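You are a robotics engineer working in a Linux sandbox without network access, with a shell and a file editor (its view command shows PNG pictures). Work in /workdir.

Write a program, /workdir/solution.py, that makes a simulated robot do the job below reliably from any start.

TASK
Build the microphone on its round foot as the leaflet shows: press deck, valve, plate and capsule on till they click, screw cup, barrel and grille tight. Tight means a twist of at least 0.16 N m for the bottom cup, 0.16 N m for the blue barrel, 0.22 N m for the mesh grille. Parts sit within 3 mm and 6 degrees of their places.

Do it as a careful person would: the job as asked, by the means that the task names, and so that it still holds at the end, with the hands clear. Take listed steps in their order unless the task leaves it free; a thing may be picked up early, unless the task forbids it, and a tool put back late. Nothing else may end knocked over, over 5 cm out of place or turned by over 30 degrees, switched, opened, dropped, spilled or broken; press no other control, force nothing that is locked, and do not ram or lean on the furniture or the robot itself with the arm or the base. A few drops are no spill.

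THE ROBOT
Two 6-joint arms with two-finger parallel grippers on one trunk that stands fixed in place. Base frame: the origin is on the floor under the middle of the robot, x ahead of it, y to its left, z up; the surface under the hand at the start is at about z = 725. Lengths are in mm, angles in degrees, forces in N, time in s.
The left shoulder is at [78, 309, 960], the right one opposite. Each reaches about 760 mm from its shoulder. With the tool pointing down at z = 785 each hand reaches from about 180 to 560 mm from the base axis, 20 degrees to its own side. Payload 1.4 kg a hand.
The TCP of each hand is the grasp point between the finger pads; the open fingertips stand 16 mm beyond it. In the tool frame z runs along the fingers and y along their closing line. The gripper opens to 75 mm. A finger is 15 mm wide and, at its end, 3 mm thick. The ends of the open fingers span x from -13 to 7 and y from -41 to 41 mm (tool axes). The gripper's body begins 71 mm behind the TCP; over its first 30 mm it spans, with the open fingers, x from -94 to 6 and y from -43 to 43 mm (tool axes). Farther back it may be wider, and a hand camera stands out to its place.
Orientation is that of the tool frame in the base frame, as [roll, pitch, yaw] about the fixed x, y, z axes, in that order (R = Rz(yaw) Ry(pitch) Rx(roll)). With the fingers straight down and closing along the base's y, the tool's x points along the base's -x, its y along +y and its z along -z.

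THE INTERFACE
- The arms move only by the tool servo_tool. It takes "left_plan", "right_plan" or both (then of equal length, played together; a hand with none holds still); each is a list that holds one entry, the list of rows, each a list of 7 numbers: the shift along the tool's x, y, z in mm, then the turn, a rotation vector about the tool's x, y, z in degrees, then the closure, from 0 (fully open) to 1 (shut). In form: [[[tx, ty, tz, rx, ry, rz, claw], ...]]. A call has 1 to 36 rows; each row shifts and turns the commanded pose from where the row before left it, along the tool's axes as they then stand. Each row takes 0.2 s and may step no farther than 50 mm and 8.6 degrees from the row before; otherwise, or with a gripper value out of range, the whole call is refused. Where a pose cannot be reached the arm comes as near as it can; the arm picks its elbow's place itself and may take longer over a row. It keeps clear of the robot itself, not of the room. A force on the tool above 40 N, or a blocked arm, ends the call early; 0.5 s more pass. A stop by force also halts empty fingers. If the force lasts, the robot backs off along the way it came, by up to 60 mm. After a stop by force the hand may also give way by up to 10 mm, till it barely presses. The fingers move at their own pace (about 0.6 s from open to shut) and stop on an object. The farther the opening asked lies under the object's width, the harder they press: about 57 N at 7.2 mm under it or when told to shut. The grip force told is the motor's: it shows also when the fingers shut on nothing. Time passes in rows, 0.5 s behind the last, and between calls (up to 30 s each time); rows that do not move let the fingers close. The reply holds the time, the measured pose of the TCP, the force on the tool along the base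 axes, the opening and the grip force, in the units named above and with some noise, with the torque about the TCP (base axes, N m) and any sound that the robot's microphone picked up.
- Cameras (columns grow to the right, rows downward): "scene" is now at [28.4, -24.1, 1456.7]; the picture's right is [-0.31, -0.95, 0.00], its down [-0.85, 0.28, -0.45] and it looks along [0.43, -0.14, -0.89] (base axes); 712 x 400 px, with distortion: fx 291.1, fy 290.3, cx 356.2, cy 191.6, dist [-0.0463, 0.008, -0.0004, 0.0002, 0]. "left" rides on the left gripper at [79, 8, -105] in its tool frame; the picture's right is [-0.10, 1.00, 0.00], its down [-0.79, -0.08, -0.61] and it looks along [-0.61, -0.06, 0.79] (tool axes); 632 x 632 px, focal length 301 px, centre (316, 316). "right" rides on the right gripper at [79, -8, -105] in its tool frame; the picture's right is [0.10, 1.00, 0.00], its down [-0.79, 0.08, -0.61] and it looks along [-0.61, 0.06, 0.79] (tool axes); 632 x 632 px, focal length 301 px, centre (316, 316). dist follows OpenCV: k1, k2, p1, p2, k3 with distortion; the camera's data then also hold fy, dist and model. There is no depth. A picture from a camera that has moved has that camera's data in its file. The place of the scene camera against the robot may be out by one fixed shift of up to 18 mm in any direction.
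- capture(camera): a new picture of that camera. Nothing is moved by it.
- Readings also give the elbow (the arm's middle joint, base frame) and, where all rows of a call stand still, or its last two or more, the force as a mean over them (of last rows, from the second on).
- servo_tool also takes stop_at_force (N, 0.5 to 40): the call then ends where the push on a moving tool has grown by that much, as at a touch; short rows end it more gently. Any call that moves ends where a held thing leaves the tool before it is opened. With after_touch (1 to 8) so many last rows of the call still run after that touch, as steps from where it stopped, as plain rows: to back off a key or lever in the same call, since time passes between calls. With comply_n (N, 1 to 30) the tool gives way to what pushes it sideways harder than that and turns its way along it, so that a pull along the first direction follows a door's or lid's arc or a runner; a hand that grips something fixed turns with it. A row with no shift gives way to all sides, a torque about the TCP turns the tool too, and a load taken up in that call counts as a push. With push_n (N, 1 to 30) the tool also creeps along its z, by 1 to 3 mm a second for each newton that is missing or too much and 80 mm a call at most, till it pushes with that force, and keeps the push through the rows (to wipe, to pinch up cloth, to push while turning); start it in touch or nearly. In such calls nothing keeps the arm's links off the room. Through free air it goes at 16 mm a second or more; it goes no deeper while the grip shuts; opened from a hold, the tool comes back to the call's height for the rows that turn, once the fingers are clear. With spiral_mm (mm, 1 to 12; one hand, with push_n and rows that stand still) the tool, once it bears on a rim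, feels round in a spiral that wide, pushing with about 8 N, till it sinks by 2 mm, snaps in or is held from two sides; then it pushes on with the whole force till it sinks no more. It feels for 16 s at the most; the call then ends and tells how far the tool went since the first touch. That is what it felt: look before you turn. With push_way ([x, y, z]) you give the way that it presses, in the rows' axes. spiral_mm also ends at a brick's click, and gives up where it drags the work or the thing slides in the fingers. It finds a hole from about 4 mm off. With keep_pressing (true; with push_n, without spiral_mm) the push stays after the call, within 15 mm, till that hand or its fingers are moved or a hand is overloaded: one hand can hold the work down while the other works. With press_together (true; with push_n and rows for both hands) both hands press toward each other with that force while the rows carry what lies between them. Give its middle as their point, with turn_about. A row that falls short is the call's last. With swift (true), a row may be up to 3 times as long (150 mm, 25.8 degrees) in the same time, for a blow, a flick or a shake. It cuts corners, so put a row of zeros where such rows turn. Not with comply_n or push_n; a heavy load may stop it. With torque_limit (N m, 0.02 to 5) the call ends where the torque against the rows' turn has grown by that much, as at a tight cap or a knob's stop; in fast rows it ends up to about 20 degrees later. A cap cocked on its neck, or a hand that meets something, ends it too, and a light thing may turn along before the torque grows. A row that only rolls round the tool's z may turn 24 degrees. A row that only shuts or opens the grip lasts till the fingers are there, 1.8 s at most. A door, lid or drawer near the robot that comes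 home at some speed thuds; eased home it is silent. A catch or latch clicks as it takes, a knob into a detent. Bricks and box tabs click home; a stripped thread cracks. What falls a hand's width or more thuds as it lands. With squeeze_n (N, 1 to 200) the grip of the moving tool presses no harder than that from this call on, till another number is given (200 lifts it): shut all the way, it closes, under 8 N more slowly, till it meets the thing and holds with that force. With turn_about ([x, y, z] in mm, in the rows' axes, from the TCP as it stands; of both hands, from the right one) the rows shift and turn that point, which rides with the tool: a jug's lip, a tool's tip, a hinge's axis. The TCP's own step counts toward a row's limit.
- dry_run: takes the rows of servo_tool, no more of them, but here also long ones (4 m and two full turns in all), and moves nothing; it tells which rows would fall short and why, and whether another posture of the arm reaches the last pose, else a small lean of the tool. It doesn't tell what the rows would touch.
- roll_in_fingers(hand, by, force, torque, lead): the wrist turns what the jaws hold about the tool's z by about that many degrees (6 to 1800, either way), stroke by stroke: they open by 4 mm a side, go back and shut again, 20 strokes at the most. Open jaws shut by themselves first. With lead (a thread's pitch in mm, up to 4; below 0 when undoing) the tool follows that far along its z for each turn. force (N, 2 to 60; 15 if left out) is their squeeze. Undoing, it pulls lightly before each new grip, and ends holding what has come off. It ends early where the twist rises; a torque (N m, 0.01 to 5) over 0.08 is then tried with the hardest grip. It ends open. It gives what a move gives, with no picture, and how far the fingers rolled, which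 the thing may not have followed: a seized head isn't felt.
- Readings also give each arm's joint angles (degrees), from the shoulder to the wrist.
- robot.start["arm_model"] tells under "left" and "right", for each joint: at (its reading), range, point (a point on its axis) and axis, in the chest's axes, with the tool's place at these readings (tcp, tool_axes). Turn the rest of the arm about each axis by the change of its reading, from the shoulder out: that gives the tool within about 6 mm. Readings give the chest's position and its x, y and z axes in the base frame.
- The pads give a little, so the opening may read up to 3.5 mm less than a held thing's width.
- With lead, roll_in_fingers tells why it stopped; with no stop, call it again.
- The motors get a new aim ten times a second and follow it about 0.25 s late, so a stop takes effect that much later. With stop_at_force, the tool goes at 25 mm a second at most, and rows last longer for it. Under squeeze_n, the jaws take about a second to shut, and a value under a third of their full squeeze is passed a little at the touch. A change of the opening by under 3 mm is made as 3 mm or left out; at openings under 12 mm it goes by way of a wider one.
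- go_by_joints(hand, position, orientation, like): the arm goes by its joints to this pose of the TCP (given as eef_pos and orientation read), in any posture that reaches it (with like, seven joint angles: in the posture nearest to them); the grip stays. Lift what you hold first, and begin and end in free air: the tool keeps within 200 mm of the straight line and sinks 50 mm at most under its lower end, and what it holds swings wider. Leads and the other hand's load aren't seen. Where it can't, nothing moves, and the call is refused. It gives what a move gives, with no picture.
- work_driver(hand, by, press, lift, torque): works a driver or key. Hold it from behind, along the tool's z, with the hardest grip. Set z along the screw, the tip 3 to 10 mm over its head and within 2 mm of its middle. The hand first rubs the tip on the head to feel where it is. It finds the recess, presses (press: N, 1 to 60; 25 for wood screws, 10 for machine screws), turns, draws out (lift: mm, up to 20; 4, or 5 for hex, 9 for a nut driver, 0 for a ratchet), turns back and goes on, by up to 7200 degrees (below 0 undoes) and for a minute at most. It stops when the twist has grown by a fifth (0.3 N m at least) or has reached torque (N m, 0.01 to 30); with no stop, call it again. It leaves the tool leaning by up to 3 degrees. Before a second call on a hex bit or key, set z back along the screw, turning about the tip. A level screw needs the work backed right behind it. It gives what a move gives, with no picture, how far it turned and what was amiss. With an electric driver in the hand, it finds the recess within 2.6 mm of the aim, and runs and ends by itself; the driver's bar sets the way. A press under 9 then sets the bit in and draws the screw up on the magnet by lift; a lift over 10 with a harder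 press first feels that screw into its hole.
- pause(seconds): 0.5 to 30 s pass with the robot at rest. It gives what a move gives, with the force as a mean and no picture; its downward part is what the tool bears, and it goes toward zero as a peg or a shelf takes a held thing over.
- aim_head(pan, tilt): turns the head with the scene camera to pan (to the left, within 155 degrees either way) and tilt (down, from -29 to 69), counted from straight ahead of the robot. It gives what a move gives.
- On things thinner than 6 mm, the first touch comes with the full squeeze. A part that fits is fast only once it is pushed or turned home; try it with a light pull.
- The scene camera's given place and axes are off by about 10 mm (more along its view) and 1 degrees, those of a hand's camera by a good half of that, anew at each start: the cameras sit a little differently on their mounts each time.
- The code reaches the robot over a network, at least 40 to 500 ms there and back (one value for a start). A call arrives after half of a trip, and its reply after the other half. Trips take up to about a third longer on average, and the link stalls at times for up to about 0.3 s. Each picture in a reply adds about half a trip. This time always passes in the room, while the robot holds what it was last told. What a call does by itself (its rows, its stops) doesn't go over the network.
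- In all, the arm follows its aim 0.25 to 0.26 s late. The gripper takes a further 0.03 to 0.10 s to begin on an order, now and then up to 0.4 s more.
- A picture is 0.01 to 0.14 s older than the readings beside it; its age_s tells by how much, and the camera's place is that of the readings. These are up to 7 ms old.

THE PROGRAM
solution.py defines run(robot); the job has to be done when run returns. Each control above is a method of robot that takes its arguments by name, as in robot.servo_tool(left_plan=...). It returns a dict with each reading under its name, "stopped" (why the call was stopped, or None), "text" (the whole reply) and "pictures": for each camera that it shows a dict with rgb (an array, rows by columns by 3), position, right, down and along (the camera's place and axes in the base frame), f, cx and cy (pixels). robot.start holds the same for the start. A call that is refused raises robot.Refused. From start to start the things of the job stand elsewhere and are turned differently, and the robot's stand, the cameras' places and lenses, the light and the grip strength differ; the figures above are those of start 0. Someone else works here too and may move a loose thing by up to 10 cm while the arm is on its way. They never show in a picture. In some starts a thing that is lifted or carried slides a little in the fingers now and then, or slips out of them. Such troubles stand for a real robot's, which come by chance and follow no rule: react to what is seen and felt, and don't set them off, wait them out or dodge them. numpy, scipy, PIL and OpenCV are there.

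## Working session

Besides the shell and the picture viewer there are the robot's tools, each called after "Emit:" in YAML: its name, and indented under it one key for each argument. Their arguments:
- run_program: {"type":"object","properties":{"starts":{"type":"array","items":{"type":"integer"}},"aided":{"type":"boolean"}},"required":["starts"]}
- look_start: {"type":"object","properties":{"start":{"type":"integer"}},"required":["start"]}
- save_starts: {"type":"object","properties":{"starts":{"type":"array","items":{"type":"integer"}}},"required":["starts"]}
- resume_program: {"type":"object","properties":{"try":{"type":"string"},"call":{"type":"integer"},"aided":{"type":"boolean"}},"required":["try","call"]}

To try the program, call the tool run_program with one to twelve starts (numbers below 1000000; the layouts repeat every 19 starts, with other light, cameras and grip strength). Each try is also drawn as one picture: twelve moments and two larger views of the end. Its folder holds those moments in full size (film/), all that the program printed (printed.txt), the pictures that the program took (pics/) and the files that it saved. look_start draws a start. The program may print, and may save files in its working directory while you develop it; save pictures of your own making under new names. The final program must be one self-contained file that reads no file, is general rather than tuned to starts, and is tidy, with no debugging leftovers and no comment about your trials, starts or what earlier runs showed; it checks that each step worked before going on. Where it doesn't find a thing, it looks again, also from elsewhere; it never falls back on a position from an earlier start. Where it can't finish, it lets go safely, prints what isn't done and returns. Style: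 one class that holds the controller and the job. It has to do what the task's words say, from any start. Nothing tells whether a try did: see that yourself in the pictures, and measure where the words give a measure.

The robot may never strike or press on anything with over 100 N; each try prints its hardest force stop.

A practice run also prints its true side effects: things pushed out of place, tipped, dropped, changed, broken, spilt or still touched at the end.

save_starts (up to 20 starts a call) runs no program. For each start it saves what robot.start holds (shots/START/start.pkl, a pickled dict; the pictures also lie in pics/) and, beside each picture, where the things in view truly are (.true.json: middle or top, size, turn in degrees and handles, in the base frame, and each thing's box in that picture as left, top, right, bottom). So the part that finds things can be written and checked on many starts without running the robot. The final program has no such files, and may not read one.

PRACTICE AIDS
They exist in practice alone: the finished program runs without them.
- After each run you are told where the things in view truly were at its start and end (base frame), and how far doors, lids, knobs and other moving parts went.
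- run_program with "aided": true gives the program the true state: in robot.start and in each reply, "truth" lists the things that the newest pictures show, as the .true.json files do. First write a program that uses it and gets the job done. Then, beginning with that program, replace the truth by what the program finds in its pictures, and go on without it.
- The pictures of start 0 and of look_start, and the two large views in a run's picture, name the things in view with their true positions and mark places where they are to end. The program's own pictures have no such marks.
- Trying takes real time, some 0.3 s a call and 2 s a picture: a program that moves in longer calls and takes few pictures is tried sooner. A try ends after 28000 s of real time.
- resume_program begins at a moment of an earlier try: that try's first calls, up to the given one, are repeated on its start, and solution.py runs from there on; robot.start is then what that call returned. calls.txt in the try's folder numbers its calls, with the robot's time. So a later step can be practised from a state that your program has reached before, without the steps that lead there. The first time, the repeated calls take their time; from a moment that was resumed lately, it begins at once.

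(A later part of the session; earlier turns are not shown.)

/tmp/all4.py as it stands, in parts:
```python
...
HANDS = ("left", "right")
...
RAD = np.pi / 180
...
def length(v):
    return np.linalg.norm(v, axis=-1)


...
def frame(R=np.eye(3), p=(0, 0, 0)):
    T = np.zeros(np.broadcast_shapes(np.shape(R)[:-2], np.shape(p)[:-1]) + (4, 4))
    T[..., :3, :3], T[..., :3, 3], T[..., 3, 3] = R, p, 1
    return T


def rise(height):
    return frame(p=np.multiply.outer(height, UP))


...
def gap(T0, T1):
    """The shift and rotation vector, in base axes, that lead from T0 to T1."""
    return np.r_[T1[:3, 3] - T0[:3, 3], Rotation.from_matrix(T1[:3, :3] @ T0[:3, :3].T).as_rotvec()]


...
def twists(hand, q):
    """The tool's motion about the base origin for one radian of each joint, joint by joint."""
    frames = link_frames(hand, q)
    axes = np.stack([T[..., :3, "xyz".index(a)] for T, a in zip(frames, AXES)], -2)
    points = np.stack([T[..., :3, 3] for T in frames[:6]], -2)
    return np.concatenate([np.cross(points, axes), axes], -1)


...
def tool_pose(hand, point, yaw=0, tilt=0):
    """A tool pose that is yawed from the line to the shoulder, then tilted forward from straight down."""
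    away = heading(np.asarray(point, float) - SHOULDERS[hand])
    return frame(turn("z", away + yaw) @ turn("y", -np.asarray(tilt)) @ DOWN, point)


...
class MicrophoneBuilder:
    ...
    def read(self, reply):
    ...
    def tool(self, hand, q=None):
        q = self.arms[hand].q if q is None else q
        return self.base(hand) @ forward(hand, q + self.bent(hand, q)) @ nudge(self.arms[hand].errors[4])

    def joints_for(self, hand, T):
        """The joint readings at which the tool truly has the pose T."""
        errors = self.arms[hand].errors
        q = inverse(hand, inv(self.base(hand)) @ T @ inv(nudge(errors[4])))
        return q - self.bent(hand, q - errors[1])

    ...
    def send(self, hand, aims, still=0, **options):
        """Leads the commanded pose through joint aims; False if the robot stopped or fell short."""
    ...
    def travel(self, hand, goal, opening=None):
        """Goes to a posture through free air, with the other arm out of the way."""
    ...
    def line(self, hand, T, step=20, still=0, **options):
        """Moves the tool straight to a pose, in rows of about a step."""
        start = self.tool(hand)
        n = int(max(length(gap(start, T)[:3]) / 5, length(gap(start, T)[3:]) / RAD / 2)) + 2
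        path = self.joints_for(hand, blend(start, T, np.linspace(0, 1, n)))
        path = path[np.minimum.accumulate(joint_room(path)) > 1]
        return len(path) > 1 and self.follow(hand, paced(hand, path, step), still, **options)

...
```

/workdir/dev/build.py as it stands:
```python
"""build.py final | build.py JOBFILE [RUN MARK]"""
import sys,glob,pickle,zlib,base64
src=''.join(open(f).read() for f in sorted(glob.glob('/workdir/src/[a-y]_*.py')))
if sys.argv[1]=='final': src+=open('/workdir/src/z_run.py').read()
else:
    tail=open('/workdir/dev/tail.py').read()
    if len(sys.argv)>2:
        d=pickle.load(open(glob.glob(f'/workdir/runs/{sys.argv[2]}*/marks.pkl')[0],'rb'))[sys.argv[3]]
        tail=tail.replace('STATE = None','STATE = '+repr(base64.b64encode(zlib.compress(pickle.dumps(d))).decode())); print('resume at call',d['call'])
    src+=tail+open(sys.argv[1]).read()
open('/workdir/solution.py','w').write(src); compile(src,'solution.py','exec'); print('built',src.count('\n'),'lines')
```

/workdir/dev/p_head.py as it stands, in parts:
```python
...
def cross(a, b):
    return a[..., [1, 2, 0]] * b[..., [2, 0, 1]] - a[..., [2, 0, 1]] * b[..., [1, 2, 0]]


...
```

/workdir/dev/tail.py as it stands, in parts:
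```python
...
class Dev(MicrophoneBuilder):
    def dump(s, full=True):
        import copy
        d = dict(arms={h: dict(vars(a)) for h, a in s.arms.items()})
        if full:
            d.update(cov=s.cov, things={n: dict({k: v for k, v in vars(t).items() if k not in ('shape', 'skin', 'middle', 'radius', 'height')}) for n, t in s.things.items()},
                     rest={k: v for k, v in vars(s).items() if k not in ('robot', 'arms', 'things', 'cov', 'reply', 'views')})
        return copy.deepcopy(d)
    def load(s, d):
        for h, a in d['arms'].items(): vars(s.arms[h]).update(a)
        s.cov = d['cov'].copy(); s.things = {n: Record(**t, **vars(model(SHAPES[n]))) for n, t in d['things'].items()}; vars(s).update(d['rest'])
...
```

View /tmp/a.png

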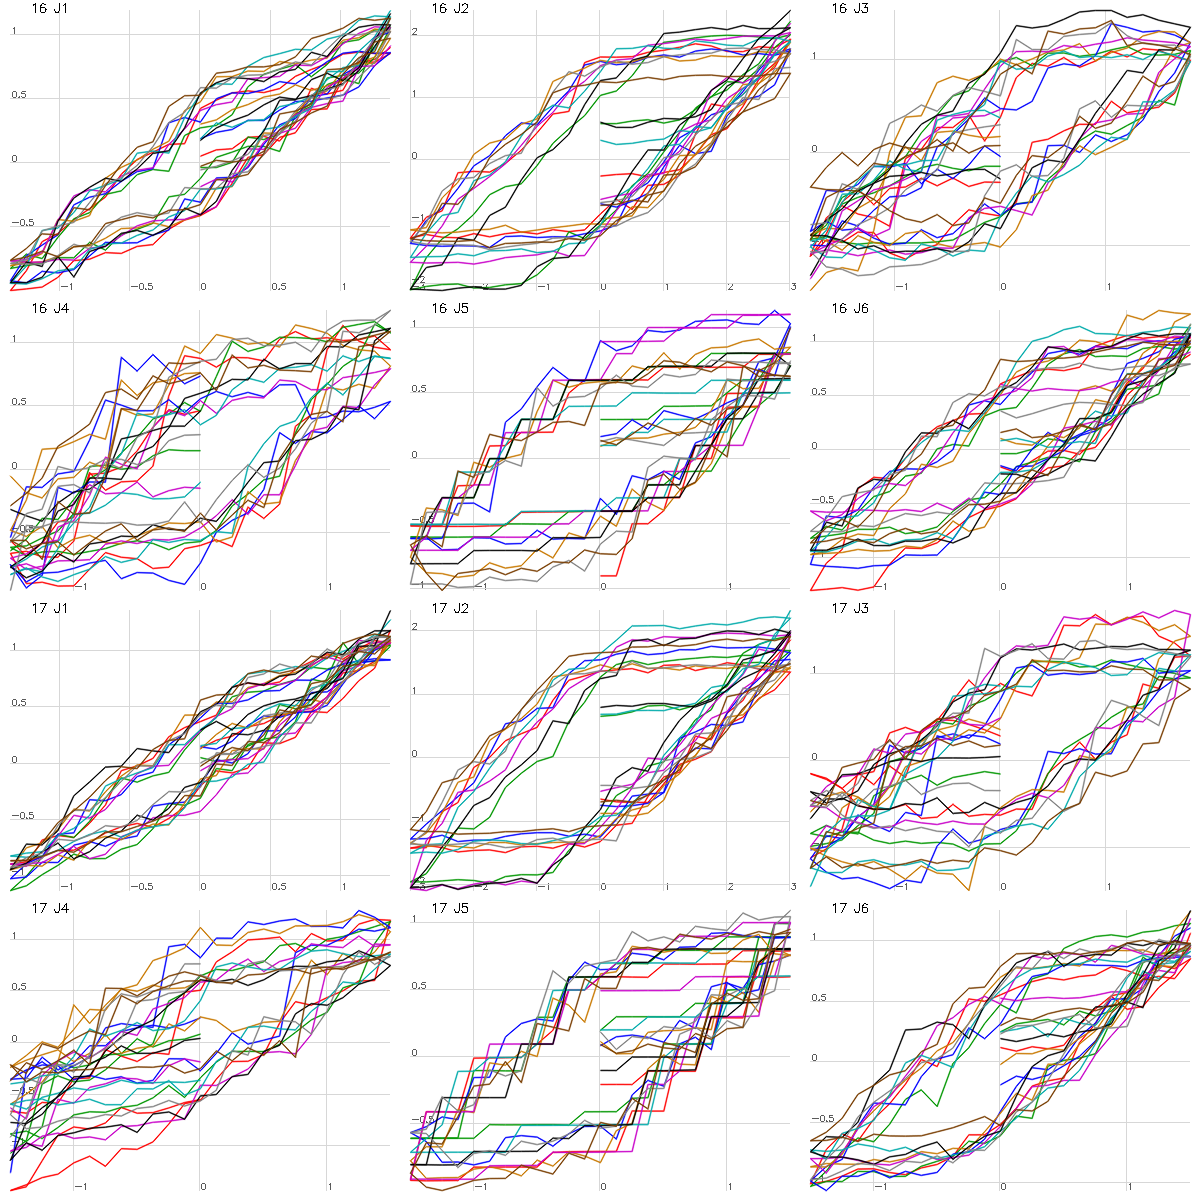

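```bash
cd /workdir; cat > /tmp/f2.py <<'E'
exec(open('/workdir/dev/lib.py').read())
out=pickle.load(open(f'runs/011_start17/fric.pkl','rb'))
hand,p,q,rec,rec2=out[4]; print(hand,p,q)
for a,b in zip(rec[12:],rec[13:]): print('%.1f'%b[0],'dq',b[2]-a[2],'aim-q',b[1]-b[2],'F',b[3])
for hand,p,q,rec,rec2 in out[4:6]:
  for x in rec2: print(x[0],x[1]-x[2])
print()
for s in (16,17,18):
  for hand,p,q,rec,rec2 in pickle.load(open(f'runs/011_start{s}/fric.pkl','rb')):
    E=np.array([x[1]-x[2] for x in rec]); a=E[32:37].mean(0); b=E[-5:].mean(0)
    print(s,hand[0],p,'half',np.abs(a-b)/2,'mid',(a+b)/2,'q',q.round())
E
python /tmp/f2.py 2>&1
```

```text
right (285, -30, 900) [50.19 29.08 -3.79 64.71  0.    0.  ]
399.4 dq [-0.05 -0.02 -0.02  0.04  0.    0.05] aim-q [ 0.22  0.82 -1.11 -0.36  0.37  0.36] F [-2.3 -2.7 -1.1]
400.6 dq [-0.02  0.02 -0.13  0.11 -0.   -0.12] aim-q [ 0.13  0.55 -0.84 -0.35  0.24  0.36] F [-2.8 -3.4 -1. ]
401.9 dq [-0.09  0.01 -0.04  0.03  0.    0.01] aim-q [ 0.11  0.29 -0.64 -0.25  0.12  0.23] F [-2.1 -1.7 -1.5]
403.1 dq [ 0.04  0.01 -0.06 -0.05 -0.1   0.04] aim-q [-0.04  0.03 -0.44 -0.08  0.1   0.06] F [0.1 0.2 0.7]
404.3 dq [-0.07 -0.02  0.    0.01  0.    0.03] aim-q [-0.09 -0.21 -0.29  0.03 -0.03 -0.09] F [ 0.2  0.1 -1.1]
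405.6 dq [-0.14 -0.05  0.08 -0.03 -0.   -0.14] aim-q [-0.06 -0.4  -0.22  0.19 -0.15 -0.08] F [ 0.4 -0.2 -0.5]
406.8 dq [-0.04  0.   -0.03  0.13  0.    0.06] aim-q [-0.14 -0.65 -0.04  0.18 -0.28 -0.27] F [-0.1 -0.2 -0.4]
408.1 dq [ 0.01  0.01 -0.02  0.01 -0.1   0.01] aim-q [-0.26 -0.92  0.13  0.3  -0.31 -0.4 ] F [ 0.7  1.1 -1. ]
409.3 dq [-0.05 -0.07  0.04  0.03 -0.   -0.05] aim-q [-0.32 -1.1   0.24  0.39 -0.43 -0.48] F [ 1.1  2.7 -1.2]
410.5 dq [-0.18  0.02 -0.03  0.01  0.    0.02] aim-q [-0.26 -1.37  0.42  0.51 -0.56 -0.63] F [ 1.6  3.9 -1. ]
411.8 dq [-0.07 -0.12 -0.    0.02 -0.1  -0.17] aim-q [-0.3  -1.5   0.57  0.61 -0.58 -0.59] F [ 2.2  3.6 -0.3]
413.0 dq [-0.13 -0.37  0.15  0.33 -0.1  -0.23] aim-q [-0.29 -1.38  0.58  0.41 -0.6  -0.48] F [ 1.7  2.  -0.3]
414.2 dq [-0.14 -0.13  0.14 -0.   -0.1   0.06] aim-q [-0.26 -1.5   0.59  0.54 -0.63 -0.67] F [1.2 3.6 0.1]
415.5 dq [-0.17 -0.15  0.07  0.08 -0.   -0.07] aim-q [-0.21 -1.6   0.67  0.58 -0.75 -0.73] F [1.8 3.1 0.2]
416.7 dq [-0.01 -0.32 -0.05  0.08 -0.4  -0.11] aim-q [-0.31 -1.53  0.87  0.63 -0.48 -0.74] F [2.7 4.2 0.5]
417.9 dq [-0.07 -0.2   0.14  0.16  0.   -0.07] aim-q [-0.36 -1.57  0.88  0.59 -0.6  -0.8 ] F [3.2 4.9 0.4]
419.2 dq [-0.15 -0.29  0.28  0.01 -0.   -0.25] aim-q [-0.32 -1.53  0.75  0.71 -0.73 -0.68] F [2.2 4.4 0.5]
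420.4 dq [-0.17 -0.46  0.39 -0.02 -0.   -0.17] aim-q [-0.27 -1.32  0.51  0.85 -0.85 -0.64] F [2.4 4.7 0.2]
421.6 dq [-0.08 -0.18 -0.01  0.19 -0.   -0.18] aim-q [-0.3  -1.39  0.67  0.79 -0.97 -0.59] F [2.9 3.1 0.4]
422.9 dq [ 0.02 -0.14  0.09  0.65 -0.5  -0.08] aim-q [-0.44 -1.5   0.73  0.27 -0.6  -0.63] F [ 2.7  2.2 -0.1]
424.1 dq [-0.19 -0.04 -0.01  0.05 -0.   -0.19] aim-q [-0.37 -1.71  0.9   0.35 -0.72 -0.57] F [2.8 3.  0.1]
425.4 dq [-0.19 -0.49  0.17  0.02  0.   -0.19] aim-q [-0.29 -1.47  0.87  0.46 -0.84 -0.51] F [3.4 4.4 0.2]
426.6 dq [-0.07 -0.27  0.11  0.16 -0.   -0.17] aim-q [-0.33 -1.45  0.92  0.42 -0.97 -0.46] F [ 2.6  4.  -0.6]
427.9 dq [ 0.02 -0.75  0.96 -0.01 -0.5   0.12] aim-q [-0.46 -0.95  0.11  0.55 -0.59 -0.7 ] F [2.8 4.4 0. ]
429.1 dq [ 0.   -0.03  0.05 -0.02  0.    0.  ] aim-q [-0.35 -0.67 -0.09  0.44 -0.47 -0.58] F [ 1.6  1.4 -0.5]
430.3 dq [ 0.01  0.09 -0.09  0.1  -0.    0.01] aim-q [-0.25 -0.5  -0.15  0.22 -0.34 -0.47] F [-0.1 -0.5 -1.2]
431.6 dq [ 0.07 -0.06  0.07 -0.11  0.   -0.03] aim-q [-0.21 -0.19 -0.37  0.2  -0.22 -0.31] F [-0.7 -1.1 -0.7]
432.8 dq [ 0.07  0.07 -0.08  0.01 -0.   -0.03] aim-q [-0.17 -0.02 -0.43  0.06 -0.09 -0.16] F [-1.  -1.4 -0.4]
434.0 dq [-0.11  0.04 -0.07  0.02  0.1  -0.01] aim-q [ 0.06  0.19 -0.52 -0.08 -0.07 -0.03] F [-0.9 -1.2 -1.6]
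435.3 dq [ 0.04 -0.06  0.09 -0.13  0.    0.04] aim-q [ 0.13  0.5  -0.76 -0.08  0.06  0.06] F [-1.9 -3.4 -1.5]
436.5 dq [ 0.16  0.06 -0.02 -0.04  0.    0.06] aim-q [ 0.09  0.68 -0.89 -0.16  0.18  0.13] F [-1.8 -3.  -1.2]
437.8 dq [ 0.05 -0.03  0.03 -0.1   0.   -0.05] aim-q [ 0.15  0.96 -1.06 -0.19  0.31  0.3 ] F [-1.9 -3.6  0.1]
439.0 dq [ 0.12  0.31 -0.33  0.12  0.1   0.02] aim-q [ 0.14  0.91 -0.89 -0.44  0.33  0.41] F [-2.8 -4.2 -0.8]
440.2 dq [ 0.02  0.3  -0.02 -0.08 -0.    0.02] aim-q [ 0.24  0.85 -1.02 -0.48  0.46  0.52] F [-3.3 -3.8 -0.2]
441.5 dq [ 0.    0.01  0.01 -0.12  0.    0.1 ] aim-q [ 0.35  1.09 -1.18 -0.48  0.58  0.54] F [-1.7 -3.8 -0.3]
442.7 dq [ 0.03  0.26 -0.14 -0.02  0.    0.13] aim-q [ 0.42  1.08 -1.19 -0.59  0.71  0.53] F [-1.9 -3.7 -0.6]
443.9 dq [ 0.15  0.28 -0.23 -0.15  0.    0.15] aim-q [ 0.39  1.06 -1.11 -0.57  0.83  0.51] F [-3.4 -3.7 -0.9]
445.2 dq [ 0.18  0.34 -0.28 -0.06  0.    0.18] aim-q [ 0.32  0.97 -0.98 -0.63  0.95  0.45] F [-3.4 -3.6 -0.4]
446.6 dq [ 0.01  0.47 -0.41 -0.05  0.5   0.01] aim-q [ 0.42  0.75 -0.72 -0.7   0.58  0.56] F [-2.9 -4.8  0. ]
447.8 dq [ 0.14 -0.02 -0.02 -0.25  0.    0.04] aim-q [ 0.39  1.02 -0.84 -0.57  0.7   0.65] F [-2.2 -2.9 -0.9]
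449.0 dq [ 0.2   0.22 -0.16  0.04  0.1   0.  ] aim-q [ 0.31  1.04 -0.83 -0.74  0.73  0.77] F [-2.8 -3.9 -0.3]
450.3 dq [ 0.01  0.32  0.03 -0.16  0.4   0.21] aim-q [ 0.41  0.97 -1.01 -0.7   0.45  0.69] F [-2.1 -4.3 -1.2]
451.5 dq [ 0.16  0.29 -0.39 -0.1   0.    0.16] aim-q [ 0.36  0.93 -0.77 -0.73  0.57  0.66] F [-2.3 -3.9 -0.7]
452.8 dq [ 0.14  0.26 -0.22  0.06  0.    0.14] aim-q [ 0.33  0.91 -0.7  -0.91  0.7   0.64] F [-3.4 -4.3 -0.7]
454.0 dq [ 0.28  0.23 -0.15 -0.09  0.    0.28] aim-q [ 0.16  0.93 -0.7  -0.95  0.82  0.48] F [-2.2 -4.9 -0.4]
455.2 dq [ 0.24  0.4  -0.16 -0.14  0.    0.24] aim-q [ 0.03  0.78 -0.69 -0.94  0.94  0.36] F [-3.4 -4.6 -0.6]
456.6 dq [-0.03 -0.06  0.07 -0.42  0.69 -0.03] aim-q [ 0.17  1.09 -0.91 -0.64  0.37  0.51] F [-3.1 -3.7 -0.8]
457.8 dq [ 0.03  0.33 -0.24  0.11  0.01  0.33] aim-q [ 0.25  1.01 -0.82 -0.87  0.49  0.31] F [-2.7 -4.1  0.1]
458.7 [-0.41 -1.7   0.64  1.16 -1.3  -1.36]
459.8 [-0.15 -1.05  0.51  0.75 -0.8  -0.59]
460.9 [-0.15 -1.02  0.47  0.76 -0.8  -0.59]
462.1 [-0.14 -1.    0.44  0.77 -0.8  -0.59]
463.2 [-0.13 -1.08  0.54  0.65 -0.8  -0.58]
464.3 [-0.13 -1.05  0.5   0.66 -0.8  -0.58]
465.1 [ 0.37  0.88 -1.06 -1.02  1.    1.23]
466.3 [ 0.26  0.52 -0.77 -0.64  0.39  0.82]
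467.4 [ 0.26  0.59 -0.84 -0.54  0.39  0.82]
468.5 [ 0.26  0.56 -0.79 -0.56  0.39  0.82]
469.7 [ 0.25  0.53 -0.72 -0.6   0.39  0.8 ]
470.8 [ 0.25  0.5  -0.67 -0.62  0.39  0.8 ]
550.5 [-0.24 -1.43  1.53  0.61 -1.   -0.88]
551.6 [-0.28 -1.4   1.59  0.12 -0.7  -0.72]
552.8 [-0.27 -1.38  1.54  0.15 -0.7  -0.71]
553.9 [-0.26 -1.36  1.51  0.16 -0.7  -0.7 ]
555.0 [-0.25 -1.34  1.48  0.17 -0.7  -0.69]
556.1 [-0.26 -1.32  1.46  0.18 -0.7  -0.7 ]
557.0 [ 0.    0.25  0.05 -1.6   1.09  0.86]
558.1 [-0.22 -0.24  0.37 -1.32  0.68  0.43]
559.2 [-0.23 -0.15  0.25 -1.19  0.69  0.42]
560.3 [-0.23 -0.19  0.33 -1.23  0.69  0.43]
561.5 [-0.24 -0.21  0.36 -1.24  0.69  0.42]
562.6 [-0.24 -0.24  0.44 -1.28  0.69  0.42]

16 l (285, -30, 900) half [0.42 1.49 0.83 0.49 0.74 0.5 ] mid [-0.01 -0.34  0.07 -0.24 -0.12  0.03] q [-56.  41. -22.  72.   0.   0.]
16 l (300, 300, 870) half [0.41 0.99 0.93 0.57 0.84 0.57] mid [-0.06 -0.13 -0.   -0.24  0.01 -0.02] q [ 0.  8. 32. 50.  0. -0.]
16 l (540, 150, 870) half [0.41 1.45 0.76 0.95 0.69 0.46] mid [-0.08 -0.33  0.08 -0.13 -0.05 -0.14] q [-17.  41. -16.  39.  -0.   0.]
16 l (620, 100, 870) half [0.43 1.51 0.52 0.85 0.79 0.36] mid [-0.07 -0.37  0.24 -0.28 -0.06 -0.02] q [-20.  47. -17.  15.  -0.  -0.]
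16 r (285, -30, 900) half [0.47 1.22 0.72 0.66 0.82 0.64] mid [-0.08 -0.24  0.01  0.04 -0.01 -0.08] q [50. 29. -4. 65.  0.  0.]
16 r (285, -30, 960) half [0.36 1.33 0.93 0.57 0.86 0.49] mid [-0.13 -0.21 -0.01 -0.07 -0.05 -0.07] q [ 50.  28. -16.  78.   0.   0.]
16 r (300, -300, 870) half [0.38 0.75 0.57 0.76 0.77 0.57] mid [-0.1  -0.14 -0.13 -0.19 -0.03 -0.1 ] q [ 0.  8. 32. 50.  0. -0.]
16 r (540, -150, 870) half [0.42 1.6  0.94 0.54 0.76 0.59] mid [-0.1  -0.22 -0.09 -0.29 -0.02 -0.14] q [ 17.  41. -16.  39.   0.  -0.]
16 r (620, -100, 870) half [0.42 1.51 0.89 0.85 0.72 0.5 ] mid [-0.13 -0.13 -0.17 -0.38 -0.1  -0.04] q [ 20.  47. -17.  15.   0.   0.]
17 l (285, -30, 900) half [0.37 1.41 0.73 0.63 0.74 0.57] mid [-0.   -0.19 -0.11 -0.05 -0.09  0.01] q [-56.  41. -22.  72.   0.   0.]
17 l (300, 300, 870) half [0.26 0.9  0.67 0.58 0.64 0.45] mid [-0.01 -0.11  0.   -0.04 -0.11 -0.01] q [ 0.  8. 32. 50.  0. -0.]
17 l (540, 150, 870) half [0.3  1.48 0.72 0.5  0.71 0.48] mid [-0.03 -0.2   0.02 -0.3  -0.11 -0.07] q [-17.  41. -16.  39.  -0.   0.]
17 l (620, 100, 870) half [0.37 1.61 0.75 0.7  0.69 0.48] mid [-0.08 -0.08 -0.29 -0.3   0.02 -0.09] q [-20.  47. -17.  15.  -0.  -0.]
17 r (285, -30, 900) half [0.28 1.18 0.73 0.64 0.7  0.52] mid [-0.09 -0.24 -0.03 -0.23 -0.04 -0.06] q [50. 29. -4. 65.  0.  0.]
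17 r (285, -30, 960) half [0.29 1.11 0.64 0.78 0.77 0.56] mid [-0.11 -0.29  0.   -0.16 -0.07 -0.06] q [ 50.  28. -16.  78.   0.   0.]
17 r (300, -300, 870) half [0.31 0.99 0.85 0.67 0.7  0.59] mid [-0.16 -0.1  -0.26  0.03 -0.05 -0.13] q [ 0.  8. 32. 50.  0. -0.]
17 r (540, -150, 870) half [0.29 1.61 0.99 0.68 0.74 0.51] mid [-0.13 -0.2  -0.24 -0.12 -0.08 -0.09] q [ 17.  41. -16.  39.   0.  -0.]
17 r (620, -100, 870) half [0.32 1.72 1.21 0.75 0.65 0.67] mid [-0.13 -0.24 -0.08 -0.28 -0.04 -0.15] q [ 20.  47. -17.  15.   0.   0.]
18 l (285, -30, 900) half [0.39 1.42 0.82 0.46 0.69 0.43] mid [-0.05 -0.17 -0.04 -0.05 -0.05 -0.12] q [-56.  41. -22.  72.   0.   0.]
18 l (300, 300, 870) half [0.28 1.02 0.96 0.49 0.7  0.5 ] mid [ 0.07 -0.02 -0.23  0.04 -0.05  0.04] q [ 0.  8. 32. 50.  0. -0.]
18 l (540, 150, 870) half [0.29 1.58 1.19 0.6  0.68 0.42] mid [-0.   -0.13 -0.38  0.08 -0.09  0.08] q [-17.  41. -16.  39.  -0.   0.]
18 l (620, 100, 870) half [0.48 1.54 0.9  0.87 0.56 0.44] mid [-0.02 -0.21 -0.1  -0.28 -0.01  0.02] q [-20.  47. -17.  15.  -0.  -0.]
18 r (285, -30, 900) half [0.32 1.18 0.59 0.84 0.7  0.49] mid [-0.11 -0.11 -0.18 -0.02 -0.03 -0.05] q [50. 29. -4. 65.  0.  0.]
18 r (285, -30, 960) half [0.32 1.37 0.82 0.74 0.76 0.54] mid [-0.05 -0.12 -0.22 -0.05 -0.07 -0.05] q [ 50.  28. -16.  78.   0.   0.]
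18 r (300, -300, 870) half [0.42 1.11 1.   0.61 0.66 0.63] mid [-0.13 -0.06 -0.17 -0.15 -0.03 -0.09] q [ 0.  8. 32. 50.  0. -0.]
18 r (540, -150, 870) half [0.37 1.35 0.57 0.68 0.7  0.43] mid [-0.07 -0.05 -0.36 -0.02 -0.09 -0.06] q [ 17.  41. -16.  39.   0.  -0.]
18 r (620, -100, 870) half [0.4  1.78 1.18 0.93 0.64 0.42] mid [-0.06 -0.14 -0.36 -0.13 -0.08 -0.06] q [ 20.  47. -17.  15.   0.   0.]
```

```bash
cd /workdir; cat > /tmp/j_fric.py <<'E'
def band(q): return np.array([.3,.75+.014*max(q[1],0),.7,.6,.6,.5])
def follow(b,hand,path,still=0,**options):
    arm, aims = b.arms[hand], []
    last = arm.q
    for q in path:
        moves = np.abs(q - last) > 0.05
        arm.way, last = np.where(moves, np.sign(q - last), arm.way), np.where(moves, q, last)
        aims.append(q + [0,-.2,-.1,-.15,0,0] + band(q) * arm.way)
    return b.send(hand, aims, still, **options)
def creep(b,hand,T,v):
    arm=b.arms[hand]; full=b.joints_for(hand,T)-arm.q
    miss=full*(np.abs(full)>[.3,.4,.5,99,99,.5])
    tw=twists(hand,arm.q)*RAD; J=(tw[:,:3]+np.cross(tw[:,3:],b.tool(hand)[:3,3])).T
    res=(J@(full-miss))[:2]; w=np.linalg.lstsq(J[:2,3:5],res,rcond=None)[0]; miss[3:5]=w*(np.abs(w)>.1)
    on=miss!=0; B=band(arm.q); big=np.arange(6)<3
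    way=np.where(on,np.sign(miss),arm.way)
    if v in(0,1,3):
        aim=arm.aim+miss+B*(way-arm.way); arm.way=way
        kick=on*way*np.array([.15,.3,.3,.5,.5,.3])*{0:0,1:1,3:2}[v]
        b.send(hand,[aim+kick,aim-kick*(v==3)*.5],still=2)
    else:
        sw=on&~big&(miss*arm.way<.6)&(arm.way!=0); way=np.where(sw,arm.way,way)
        aim=arm.aim+miss+B*(way-arm.way); arm.way=way
        if v==2: prof=[2.3,2.3,.7,.25,0]
        else: prof=[2.6,2.0,0]
        b.send(hand,[aim-sw*way*k for k in prof],still=2)
def job(b):
    out=[]; rng=np.random.default_rng(int(b.arms['left'].q[1]*1000)%1000)
    Dev.follow=follow
    for trial in range(60):
        hand=HANDS[trial//30]; side=1 if hand=='left' else -1; v=trial%5
        T=tool_pose(hand,(rng.uniform(270,300),side*rng.uniform(0,60),rng.uniform(830,900)),yaw=rng.uniform(-60,60))
        b.travel(hand,b.joints_for(hand,rise(35)@frame(p=[*rng.normal(0,15,2),0])@T),75)
        b.line(hand,rise(12)@T,still=2); b.line(hand,T,step=8,still=2)
        E=[gap(b.tool(hand),T)]; Q=[b.joints_for(hand,T)-b.arms[hand].q]
        for k in range(5):
            creep(b,hand,T,v); E.append(gap(b.tool(hand),T)); Q.append(b.joints_for(hand,T)-b.arms[hand].q)
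        b.line(hand,rise(-4)@b.tool(hand),step=3,still=2); E.append(gap(b.tool(hand),rise(-4)@T)); Q.append(b.joints_for(hand,rise(-4)@T)-b.arms[hand].q)
        out.append((hand,v,np.array(E),np.array(Q),b.arms[hand].q))
    pickle.dump(out,open('fric.pkl','wb'))
E
python dev/build.py /tmp/j_fric.py
```

```text
built 1423 lines
```

Emit:
run_program:
  starts: [16,17,18]

```text
start 16: the program ran to its end; ended at 1124 s after 544 calls; force stops 0; side effects: none; picture: runs/012_start16/film.png
truly, at the start (base frame, mm): round microphone foot middle [558.0, -59.0, 761.0], turned 142.0 degrees; copper transformer middle [633.0, 133.0, 748.0], turned -33.0 degrees; green circuit card middle [461.0, 198.0, 767.0], turned -90.0 degrees; red trim ring middle [570.0, -232.0, 741.0], turned 112.0 degrees; yellow windscreen middle [390.0, -237.0, 758.0], turned -31.0 degrees; bottom cup middle [475.0, 148.0, 751.0], turned 2.0 degrees; valve deck middle [570.0, 208.0, 752.0], turned 171.0 degrees; slim glass valve middle [575.0, 80.0, 746.0], turned 149.0 degrees; blue barrel middle [358.0, 274.0, 748.0], turned 158.0 degrees; capsule plate middle [389.0, -84.0, 736.0], turned -22.0 degrees; gold capsule middle [428.0, -8.0, 745.0], turned -165.0 degrees; mesh grille middle [363.0, -354.0, 748.0], turned 108.0 degrees; teal t-shirt middle [553.0, 465.0, 760.0], its own corners (two of the hem, then the upper outer ends) [[473.0, 471.0, 727.0], [552.0, 491.0, 726.0], [571.0, 367.0, 726.0], [493.0, 538.0, 728.0]], the middle of its top edge [646.0, 413.0, 727.0], 18% lying open; red synth plug middle [450.0, -426.0, 744.0], turned 0.0 degrees; microphone parts board middle [570.0, -30.0, 737.0], turned -90.0 degrees; red synth plug middle [487.0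, -426.0, 744.0], turned 0.0 degrees
truly, at the end (base frame, mm): round microphone foot middle [558.0, -59.0, 761.0], turned 142.0 degrees; copper transformer middle [633.0, 133.0, 748.0], turned -33.0 degrees; green circuit card middle [461.0, 198.0, 767.0], turned -90.0 degrees; yellow windscreen middle [390.0, -237.0, 758.0], turned -31.0 degrees; bottom cup middle [475.0, 148.0, 751.0], turned 2.0 degrees; valve deck middle [570.0, 208.0, 752.0], turned 171.0 degrees; slim glass valve middle [575.0, 80.0, 746.0], turned 149.0 degrees; blue barrel middle [358.0, 274.0, 748.0], turned 158.0 degrees; capsule plate middle [389.0, -84.0, 736.0], turned -22.0 degrees; gold capsule middle [428.0, -8.0, 745.0], turned -165.0 degrees; microphone parts board middle [570.0, -30.0, 737.0], turned -90.0 degrees; teal t-shirt middle [553.0, 465.0, 760.0], its own corners (two of the hem, then the upper outer ends) [[473.0, 471.0, 727.0], [552.0, 491.0, 726.0], [571.0, 367.0, 726.0], [493.0, 538.0, 728.0]], the middle of its top edge [646.0, 413.0, 727.0], 18% lying open

start 17: the program ran to its end; ended at 973 s after 544 calls; force stops 0; side effects: none; picture: runs/012_start17/film.png
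truly, at the start (base frame, mm): round microphone foot middle [572.0, -3.0, 761.0], turned -144.0 degrees; copper transformer middle [534.0, 199.0, 748.0], turned 33.0 degrees; green circuit card middle [411.0, 198.0, 767.0], turned -90.0 degrees; red trim ring middle [570.0, -237.0, 741.0], turned -83.0 degrees; yellow windscreen middle [347.0, -331.0, 759.0], turned -23.0 degrees; bottom cup middle [410.0, 125.0, 751.0], turned -90.0 degrees; valve deck middle [512.0, 121.0, 752.0], turned 89.0 degrees; slim glass valve middle [399.0, 89.0, 746.0], turned 95.0 degrees; blue barrel middle [381.0, 282.0, 760.0], turned 70.0 degrees; capsule plate middle [325.0, 27.0, 736.0], turned -132.0 degrees; gold capsule middle [447.0, -178.0, 745.0], turned 26.0 degrees; mesh grille middle [323.0, -235.0, 748.0], turned -43.0 degrees; red synth plug middle [400.0, -426.0, 744.0], turned 0.0 degrees; red synth plug middle [437.0, -426.0, 744.0], turned 0.0 degrees; microphone parts board middle [520.0, -30.0, 737.0], turned -90.0 degrees; blue synth plug middle [474.0, -426.0, 744.0], turned 0.0 degrees
truly, at the end (base frame, mm): round microphone foot middle [572.0, -3.0, 761.0], turned -144.0 degrees; copper transformer middle [534.0, 199.0, 748.0], turned 33.0 degrees; green circuit card middle [411.0, 198.0, 767.0], turned -90.0 degrees; red trim ring middle [570.0, -237.0, 741.0], turned -83.0 degrees; yellow windscreen middle [347.0, -331.0, 759.0], turned -23.0 degrees; bottom cup middle [410.0, 125.0, 751.0], turned -90.0 degrees; valve deck middle [512.0, 121.0, 752.0], turned 89.0 degrees; slim glass valve middle [399.0, 89.0, 746.0], turned 95.0 degrees; blue barrel middle [381.0, 282.0, 760.0], turned 70.0 degrees; capsule plate middle [325.0, 27.0, 736.0],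 turned -132.0 degrees; gold capsule middle [447.0, -178.0, 745.0], turned 26.0 degrees; mesh grille middle [323.0, -235.0, 748.0], turned -43.0 degrees; microphone parts board middle [520.0, -30.0, 737.0], turned -90.0 degrees; teal t-shirt middle [503.0, 465.0, 760.0], its own corners (two of the hem, then the upper outer ends) [[423.0, 471.0, 727.0], [502.0, 491.0, 726.0], [521.0, 367.0, 726.0], [443.0, 538.0, 728.0]], the middle of its top edge [596.0, 413.0, 727.0], 18% lying open

start 18: the program ran to its end; ended at 1005 s after 543 calls; force stops 0; side effects: none; picture: runs/012_start18/film.png
truly, at the start (base frame, mm): round microphone foot middle [581.0, -109.0, 761.0], turned 156.0 degrees; copper transformer middle [520.0, 139.0, 748.0], turned -11.0 degrees; green circuit card middle [461.0, 148.0, 767.0], turned -90.0 degrees; red trim ring middle [569.0, -282.0, 741.0], turned 83.0 degrees; yellow windscreen middle [379.0, -383.0, 752.0], turned -20.0 degrees; bottom cup middle [460.0, 75.0, 751.0], turned -90.0 degrees; valve deck middle [554.0, 69.0, 752.0], turned 13.0 degrees; slim glass valve middle [515.0, 0.0, 746.0], turned 106.0 degrees; blue barrel middle [435.0, 247.0, 760.0], turned -6.0 degrees; capsule plate middle [375.0, -69.0, 736.0], turned -43.0 degrees; gold capsule middle [382.0, -169.0, 733.0], turned 28.0 degrees; mesh grille middle [418.0, -295.0, 760.0], turned 124.0 degrees; red synth plug middle [450.0, -476.0, 744.0], turned 0.0 degrees; red synth plug middle [487.0, -476.0, 744.0], turned 0.0 degrees; microphone parts board middle [570.0, -80.0, 737.0], turned -90.0 degrees; blue synth plug middle [524.0, -476.0, 744.0], turned 0.0 degrees
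truly, at the end (base frame, mm): round microphone foot middle [581.0, -109.0, 761.0], turned 156.0 degrees; copper transformer middle [520.0, 139.0, 748.0], turned -11.0 degrees; green circuit card middle [461.0, 148.0, 767.0], turned -90.0 degrees; red trim ring middle [569.0, -282.0, 741.0], turned 83.0 degrees; bottom cup middle [460.0, 75.0, 751.0], turned -90.0 degrees; valve deck middle [554.0, 69.0, 752.0], turned 13.0 degrees; slim glass valve middle [515.0, 0.0, 746.0], turned 106.0 degrees; blue barrel middle [435.0, 247.0, 760.0], turned -6.0 degrees; capsule plate middle [375.0, -69.0, 736.0], turned -43.0 degrees; gold capsule middle [382.0, -169.0, 733.0], turned 28.0 degrees; mesh grille middle [418.0, -295.0, 760.0], turned 124.0 degrees; microphone parts board middle [570.0, -80.0, 737.0], turned -90.0 degrees; teal t-shirt middle [553.0, 415.0, 760.0], its own corners (two of the hem, then the upper outer ends) [[473.0, 421.0, 727.0], [552.0, 441.0, 726.0], [571.0, 317.0, 726.0], [493.0, 488.0, 728.0]], the middle of its top edge [646.0, 363.0, 727.0], 18% lying open
```

```bash
cd /workdir; cat > /tmp/f3.py <<'E'
exec(open('/workdir/dev/lib.py').read())
O=[x for f in glob.glob(f'runs/{sys.argv[1]}_*/fric.pkl') for x in pickle.load(open(f,'rb'))]
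for v in sorted({x[1] for x in O}):
    E=np.array([x[2] for x in O if x[1]==v]); L=length(E[...,:2])
    print(v,len(E),'lat med',np.median(L,0),'p90',np.percentile(L,90,0),'\n     best-so-far med',np.median(np.minimum.accumulate(L,1),0),'p90',np.percentile(np.minimum.accumulate(L,1),90,0),'z rms',np.sqrt((E[...,2]**2).mean(0)),'ang',np.degrees(length(E[...,3:5])).mean(0))
Q=np.array([x[3] for x in O]); print('first miss mean',Q[:,0].mean(0),'sd',Q[:,0].std(0)); print('last-prev',(Q[:,-1]-Q[:,-2]).mean(0),(Q[:,-1]-Q[:,-2]).std(0))
E=np.array([x[2] for x in O]); print('lat shift in last descent',np.percentile(length((E[:,-1]-E[:,-2])[:,:2]),[50,90]))
for x in O[:10]: print(x[1]); print(np.c_[x[2][:,:3],x[3]])
E
python /tmp/f3.py 012
```

```text
0 36 lat med [2.59 0.97 0.72 0.68 0.61 0.52 1.92] p90 [3.23 2.53 1.84 1.66 1.72 1.68 3.85] 
     best-so-far med [2.59 0.95 0.6  0.49 0.4  0.34 0.34] p90 [3.23 2.4  0.96 0.95 0.77 0.69 0.69] z rms [1.34 1.45 1.64 1.84 1.65 1.89 1.51] ang [0.48 0.44 0.34 0.31 0.34 0.27 0.43]
1 36 lat med [2.5  1.96 1.09 1.25 1.06 1.16 1.35] p90 [3.78 3.15 2.65 3.01 2.54 2.54 2.5 ] 
     best-so-far med [2.5  1.65 0.89 0.88 0.69 0.64 0.61] p90 [3.78 2.72 2.17 1.86 1.61 1.48 1.11] z rms [1.39 2.14 1.86 1.86 1.98 1.68 1.65] ang [0.45 0.66 0.39 0.52 0.39 0.5  0.5 ]
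2 36 lat med [2.39 1.74 1.1  1.09 0.67 0.74 2.01] p90 [3.54 3.28 2.67 2.46 1.59 1.7  3.38] 
     best-so-far med [2.39 1.63 0.94 0.77 0.55 0.46 0.45] p90 [3.54 2.63 1.76 1.25 1.15 0.78 0.78] z rms [1.49 1.52 1.72 2.07 2.03 2.   1.96] ang [0.48 0.61 0.4  0.45 0.35 0.38 0.46]
3 36 lat med [2.38 1.37 1.64 1.96 1.72 2.43 1.77] p90 [3.64 2.6  2.99 3.12 3.05 3.26 4.11] 
     best-so-far med [2.38 1.32 1.06 0.98 0.93 0.93 0.9 ] p90 [3.64 2.2  2.04 1.72 1.7  1.7  1.55] z rms [1.36 1.9  1.97 1.72 1.84 1.76 1.94] ang [0.47 0.55 0.52 0.59 0.53 0.6  0.62]
4 36 lat med [2.57 1.74 1.09 0.74 0.82 0.67 2.01] p90 [3.83 3.52 2.24 1.83 1.95 1.88 3.28] 
     best-so-far med [2.57 1.54 0.94 0.55 0.48 0.39 0.37] p90 [3.83 2.65 1.71 1.05 0.99 0.88 0.87] z rms [1.38 1.62 1.81 1.97 1.87 1.79 1.79] ang [0.5  0.61 0.4  0.35 0.35 0.36 0.5 ]
first miss mean [ 0.    0.01  0.31  0.14 -0.02 -0.01] sd [0.13 0.21 0.31 0.25 0.09 0.14]
last-prev [ 0.   -0.06  0.32  0.04  0.01 -0.01] [0.06 0.2  0.2  0.23 0.08 0.11]
lat shift in last descent [1.88 2.82]
0
[[-0.87  2.63 -0.92  0.16  0.23 -0.    0.5  -0.04  0.14]
 [ 2.73 -2.27 -0.22  0.19  0.   -0.11 -0.67 -0.18  0.17]
 [-0.87  0.43  0.48  0.18 -0.02 -0.07  0.32 -0.56  0.16]
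 [ 0.73 -0.97  0.48  0.09  0.05 -0.24  0.04 -0.24  0.17]
 [-0.97  1.33  1.08  0.14 -0.   -0.19  0.68 -0.3   0.12]
 [ 1.53 -1.07  1.08  0.21 -0.07 -0.24 -0.03 -0.28  0.18]
 [ 1.03  0.73 -0.32  0.29  0.08 -0.05  0.01 -0.2   0.16]]
1
[[-1.66  0.86 -1.78 -0.01  0.25  0.15  0.09 -0.14 -0.21]
 [ 1.94 -0.84 -0.68 -0.03  0.2  -0.19 -0.27  0.42 -0.23]
 [-1.26  0.16  0.62 -0.04  0.1  -0.23  0.53 -0.13 -0.24]
 [ 2.04 -1.54  0.82 -0.01 -0.02 -0.28 -0.19  0.24 -0.21]
 [-1.66  0.56  1.62 -0.1  -0.01 -0.3   0.81 -0.04 -0.2 ]
 [ 1.54 -1.14  0.92 -0.07  0.04 -0.34  0.03  0.32 -0.27]
 [ 0.34  0.16  0.02 -0.07 -0.05  0.05 -0.08  0.31 -0.17]]
2
[[ 0.26  1.51 -0.72  0.1   0.43 -0.45  0.63  0.15  0.2 ]
 [-0.64 -2.39  4.58  0.01 -0.51 -0.32  0.4  -0.68 -0.18]
 [ 0.16 -0.09  1.08 -0.04  0.09 -0.4   0.48  0.14 -0.14]
 [ 0.16 -0.09  0.98 -0.04  0.1  -0.39  0.46  0.14 -0.14]
 [ 0.16 -0.19  0.88 -0.05  0.12 -0.4   0.45  0.14 -0.14]
 [ 0.16 -0.29  0.88 -0.1   0.17 -0.49  0.53  0.23 -0.19]
 [-0.54  1.01 -1.12 -0.09  0.3  -0.16  0.35  0.33 -0.19]]
3
[[-0.41  1.05 -0.6   0.06  0.41 -0.42  0.64  0.01  0.11]
 [ 2.19 -2.15  5.3   0.12 -0.65 -0.36 -0.09 -0.26  0.07]
 [-3.31  2.55 -3.3   0.08  0.76 -0.18  1.01 -0.35 -0.08]
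 [ 3.49 -0.85  2.3   0.08 -0.25 -0.32 -0.24  0.5  -0.08]
 [-2.21  1.25  3.5   0.11 -0.23 -0.35  1.1  -0.47 -0.04]
 [ 2.29 -1.55  2.9   0.03 -0.31 -0.31 -0.14  0.14 -0.12]
 [ 0.99  0.25  1.9   0.06 -0.41  0.1  -0.11  0.18 -0.08]]
4
[[ 0.9   1.42  0.08  0.22  0.23 -0.33  0.45  0.09  0.06]
 [-0.4  -1.38  1.88  0.05  0.09 -0.51  0.45 -0.56  0.1 ]
 [-1.8   0.12 -2.42  0.01 -0.14  0.82 -0.66 -0.42 -0.04]
 [ 0.6   0.62  1.78  0.04 -0.06 -0.35  0.46  0.22 -0.02]
 [-0.8  -0.18  2.28  0.05 -0.14 -0.28  0.5  -0.35 -0.  ]
 [ 0.2   0.42  2.48  0.01 -0.19 -0.31  0.49  0.14 -0.05]
 [-1.3   2.02  1.28  0.01 -0.2   0.04  0.58  0.17 -0.04]]
0
[[-2.67  1.03 -1.82 -0.2   0.11  0.35  0.07 -0.05  0.05]
 [ 0.73 -0.67 -2.22 -0.07  0.03  0.4  -0.79  0.18  0.07]
 [ 0.63 -0.07 -1.32 -0.05 -0.01  0.28 -0.49  0.23  0.1 ]
 [-1.17  0.13 -0.42 -0.13 -0.14  0.32 -0.18  0.    0.02]
 [ 2.23 -1.27  0.18 -0.12 -0.29  0.22 -0.78  0.54  0.03]
 [-1.17  1.43  0.98 -0.13 -0.32  0.26  0.19  0.27  0.12]
 [-3.27  2.73  0.08 -0.24 -0.24  0.44  0.47  0.22  0.21]]
1
[[-0.52  1.39 -1.05  0.07  0.45 -0.32  0.6   0.05 -0.18]
 [ 1.28 -2.71  4.15  0.05 -0.59 -0.27 -0.21 -0.28 -0.2 ]
 [-0.82  2.69 -1.15  0.09  0.55 -0.39  0.94  0.18 -0.16]
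 [ 1.98 -2.91  3.95  0.11 -0.35 -0.57 -0.05 -0.25 -0.24]
 [-2.72  3.09  0.85  0.13 -0.42  0.51  0.45 -0.34 -0.13]
 [ 0.88 -1.41  0.05  0.17 -0.11  0.04 -0.43 -0.39 -0.09]
 [ 0.98  0.39 -0.65  0.32 -0.09  0.23 -0.36 -0.29 -0.14]]
2
[[-1.25  2.21 -1.5   0.02  0.08  0.28  0.17  0.13  0.04]
 [ 0.65 -1.69  1.3   0.06 -0.19 -0.02 -0.28 -0.35 -0.02]
 [ 0.55 -0.19  1.6   0.16 -0.2  -0.05  0.07 -0.26 -0.02]
 [ 1.95 -0.99  1.4   0.09 -0.23 -0.06 -0.27  0.09 -0.1 ]
 [-0.75  1.01  2.1   0.17 -0.22 -0.08  0.54 -0.32 -0.02]
 [-0.25  1.01  2.1   0.21 -0.28 -0.01  0.38 -0.3   0.02]
 [-1.05  2.41  0.6   0.24  0.02 -0.07  0.72 -0.25 -0.05]]
3
[[-1.08  1.75 -1.43  0.15  0.42 -0.17  0.54 -0.11  0.02]
 [ 1.22 -2.35  3.37  0.03 -0.48 -0.17 -0.15 -0.39 -0.  ]
 [-0.88  3.05 -0.63  0.04  0.18 -0.07  0.67  0.53 -0.09]
 [ 0.92 -1.95 -0.83 -0.    0.17 -0.08 -0.41 -0.26 -0.13]
 [-1.38  2.25 -0.43 -0.01  0.16 -0.08  0.65  0.31 -0.14]
 [ 1.22 -2.65 -0.33  0.02  0.17 -0.2  -0.41 -0.42 -0.11]
 [-0.28 -1.45 -2.13  0.04  0.33  0.08 -0.41 -0.5  -0.09]]
4
[[-1.53  2.49 -0.35  0.11  0.11  0.04  0.58  0.02 -0.02]
 [ 1.57 -2.01  0.05  0.09 -0.13  0.07 -0.65 -0.33  0.15]
 [-0.33  0.79  0.55  0.09 -0.14  0.1   0.11 -0.12  0.16]
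 [ 1.77 -2.01  0.35  0.12 -0.13 -0.   -0.58 -0.33  0.08]
 [-0.63  1.09  1.25  0.12 -0.2   0.04  0.33 -0.15  0.08]
 [ 0.67 -1.51  0.85  0.09 -0.14 -0.06 -0.22 -0.41  0.06]
 [-1.53  1.39 -0.85  0.17  0.03  0.25  0.13 -0.42  0.14]]
```

```bash
cd /workdir; cat > /tmp/j_fric.py <<'E'
def band(q): return np.array([.35,.8+.015*max(q[1],0),.8,.65,.7,.5])
SG=np.array([1,1,-1,-1,1,1])
PROF={0:np.array([2,-2,1.8,-1.6,1.4,-1.2,1,-.7]),1:np.array([3,-3,2.7,-2.4,2.1,-1.8,1.5,-1.2,.9,-.5]),
      2:np.array([2.5,-3.5,3.5,-3.2,2.9,-2.6,2.3,-2,1.8,-1.6,1.4,-1.2,1,-.5]),3:np.repeat([1.7,-1.6,1.45,-1.3,1.15,-1,.8],2),
      4:np.array([1.5,-2.2,2.2,-2.1,2,-1.9,1.8,-1.7,1.6,-1.5,1.4,-1.3,1.2,-1.1,1,-.5])}
def job(b):
    out=[]; rng=np.random.default_rng(int(b.arms['left'].q[1]*1000)%1000)
    for trial in range(50):
        hand=HANDS[trial//25]; side=1 if hand=='left' else -1; v=trial%5; arm=b.arms[hand]
        T=tool_pose(hand,(rng.uniform(270,300),side*rng.uniform(0,60),rng.uniform(850,900)),yaw=rng.uniform(-60,60))
        b.travel(hand,b.joints_for(hand,rise(35)@frame(p=[*rng.normal(0,15,2),0])@T),75)
        b.line(hand,T,step=12,still=2)
        E=[gap(b.tool(hand),T)]; Q=[b.joints_for(hand,T)-arm.q]; c=b.joints_for(hand,T)+[0,-.2,-.1,-.15,0,0]
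        for k in range(5):
            b.send(hand,[c+a*SG*band(c) for a in PROF[v]]+[c],still=1)
            E.append(gap(b.tool(hand),T)); Q.append(b.joints_for(hand,T)-arm.q); c=c+Q[-1]*(1 if k==0 else .7)
        T2=rise(-4)@T; d=b.joints_for(hand,T2)-b.joints_for(hand,T); n=len(PROF[v])
        b.send(hand,[c+d*min(1,2*(k+1)/n)+a*SG*band(c) for k,a in enumerate(PROF[v])]+[c+d],still=1)
        E.append(gap(b.tool(hand),T2)); Q.append(b.joints_for(hand,T2)-arm.q)
        out.append((hand,v,np.array(E),np.array(Q),b.arms[hand].q))
    pickle.dump(out,open('fric.pkl','wb'))
E
python dev/build.py /tmp/j_fric.py
```

```text
built 1404 lines
```

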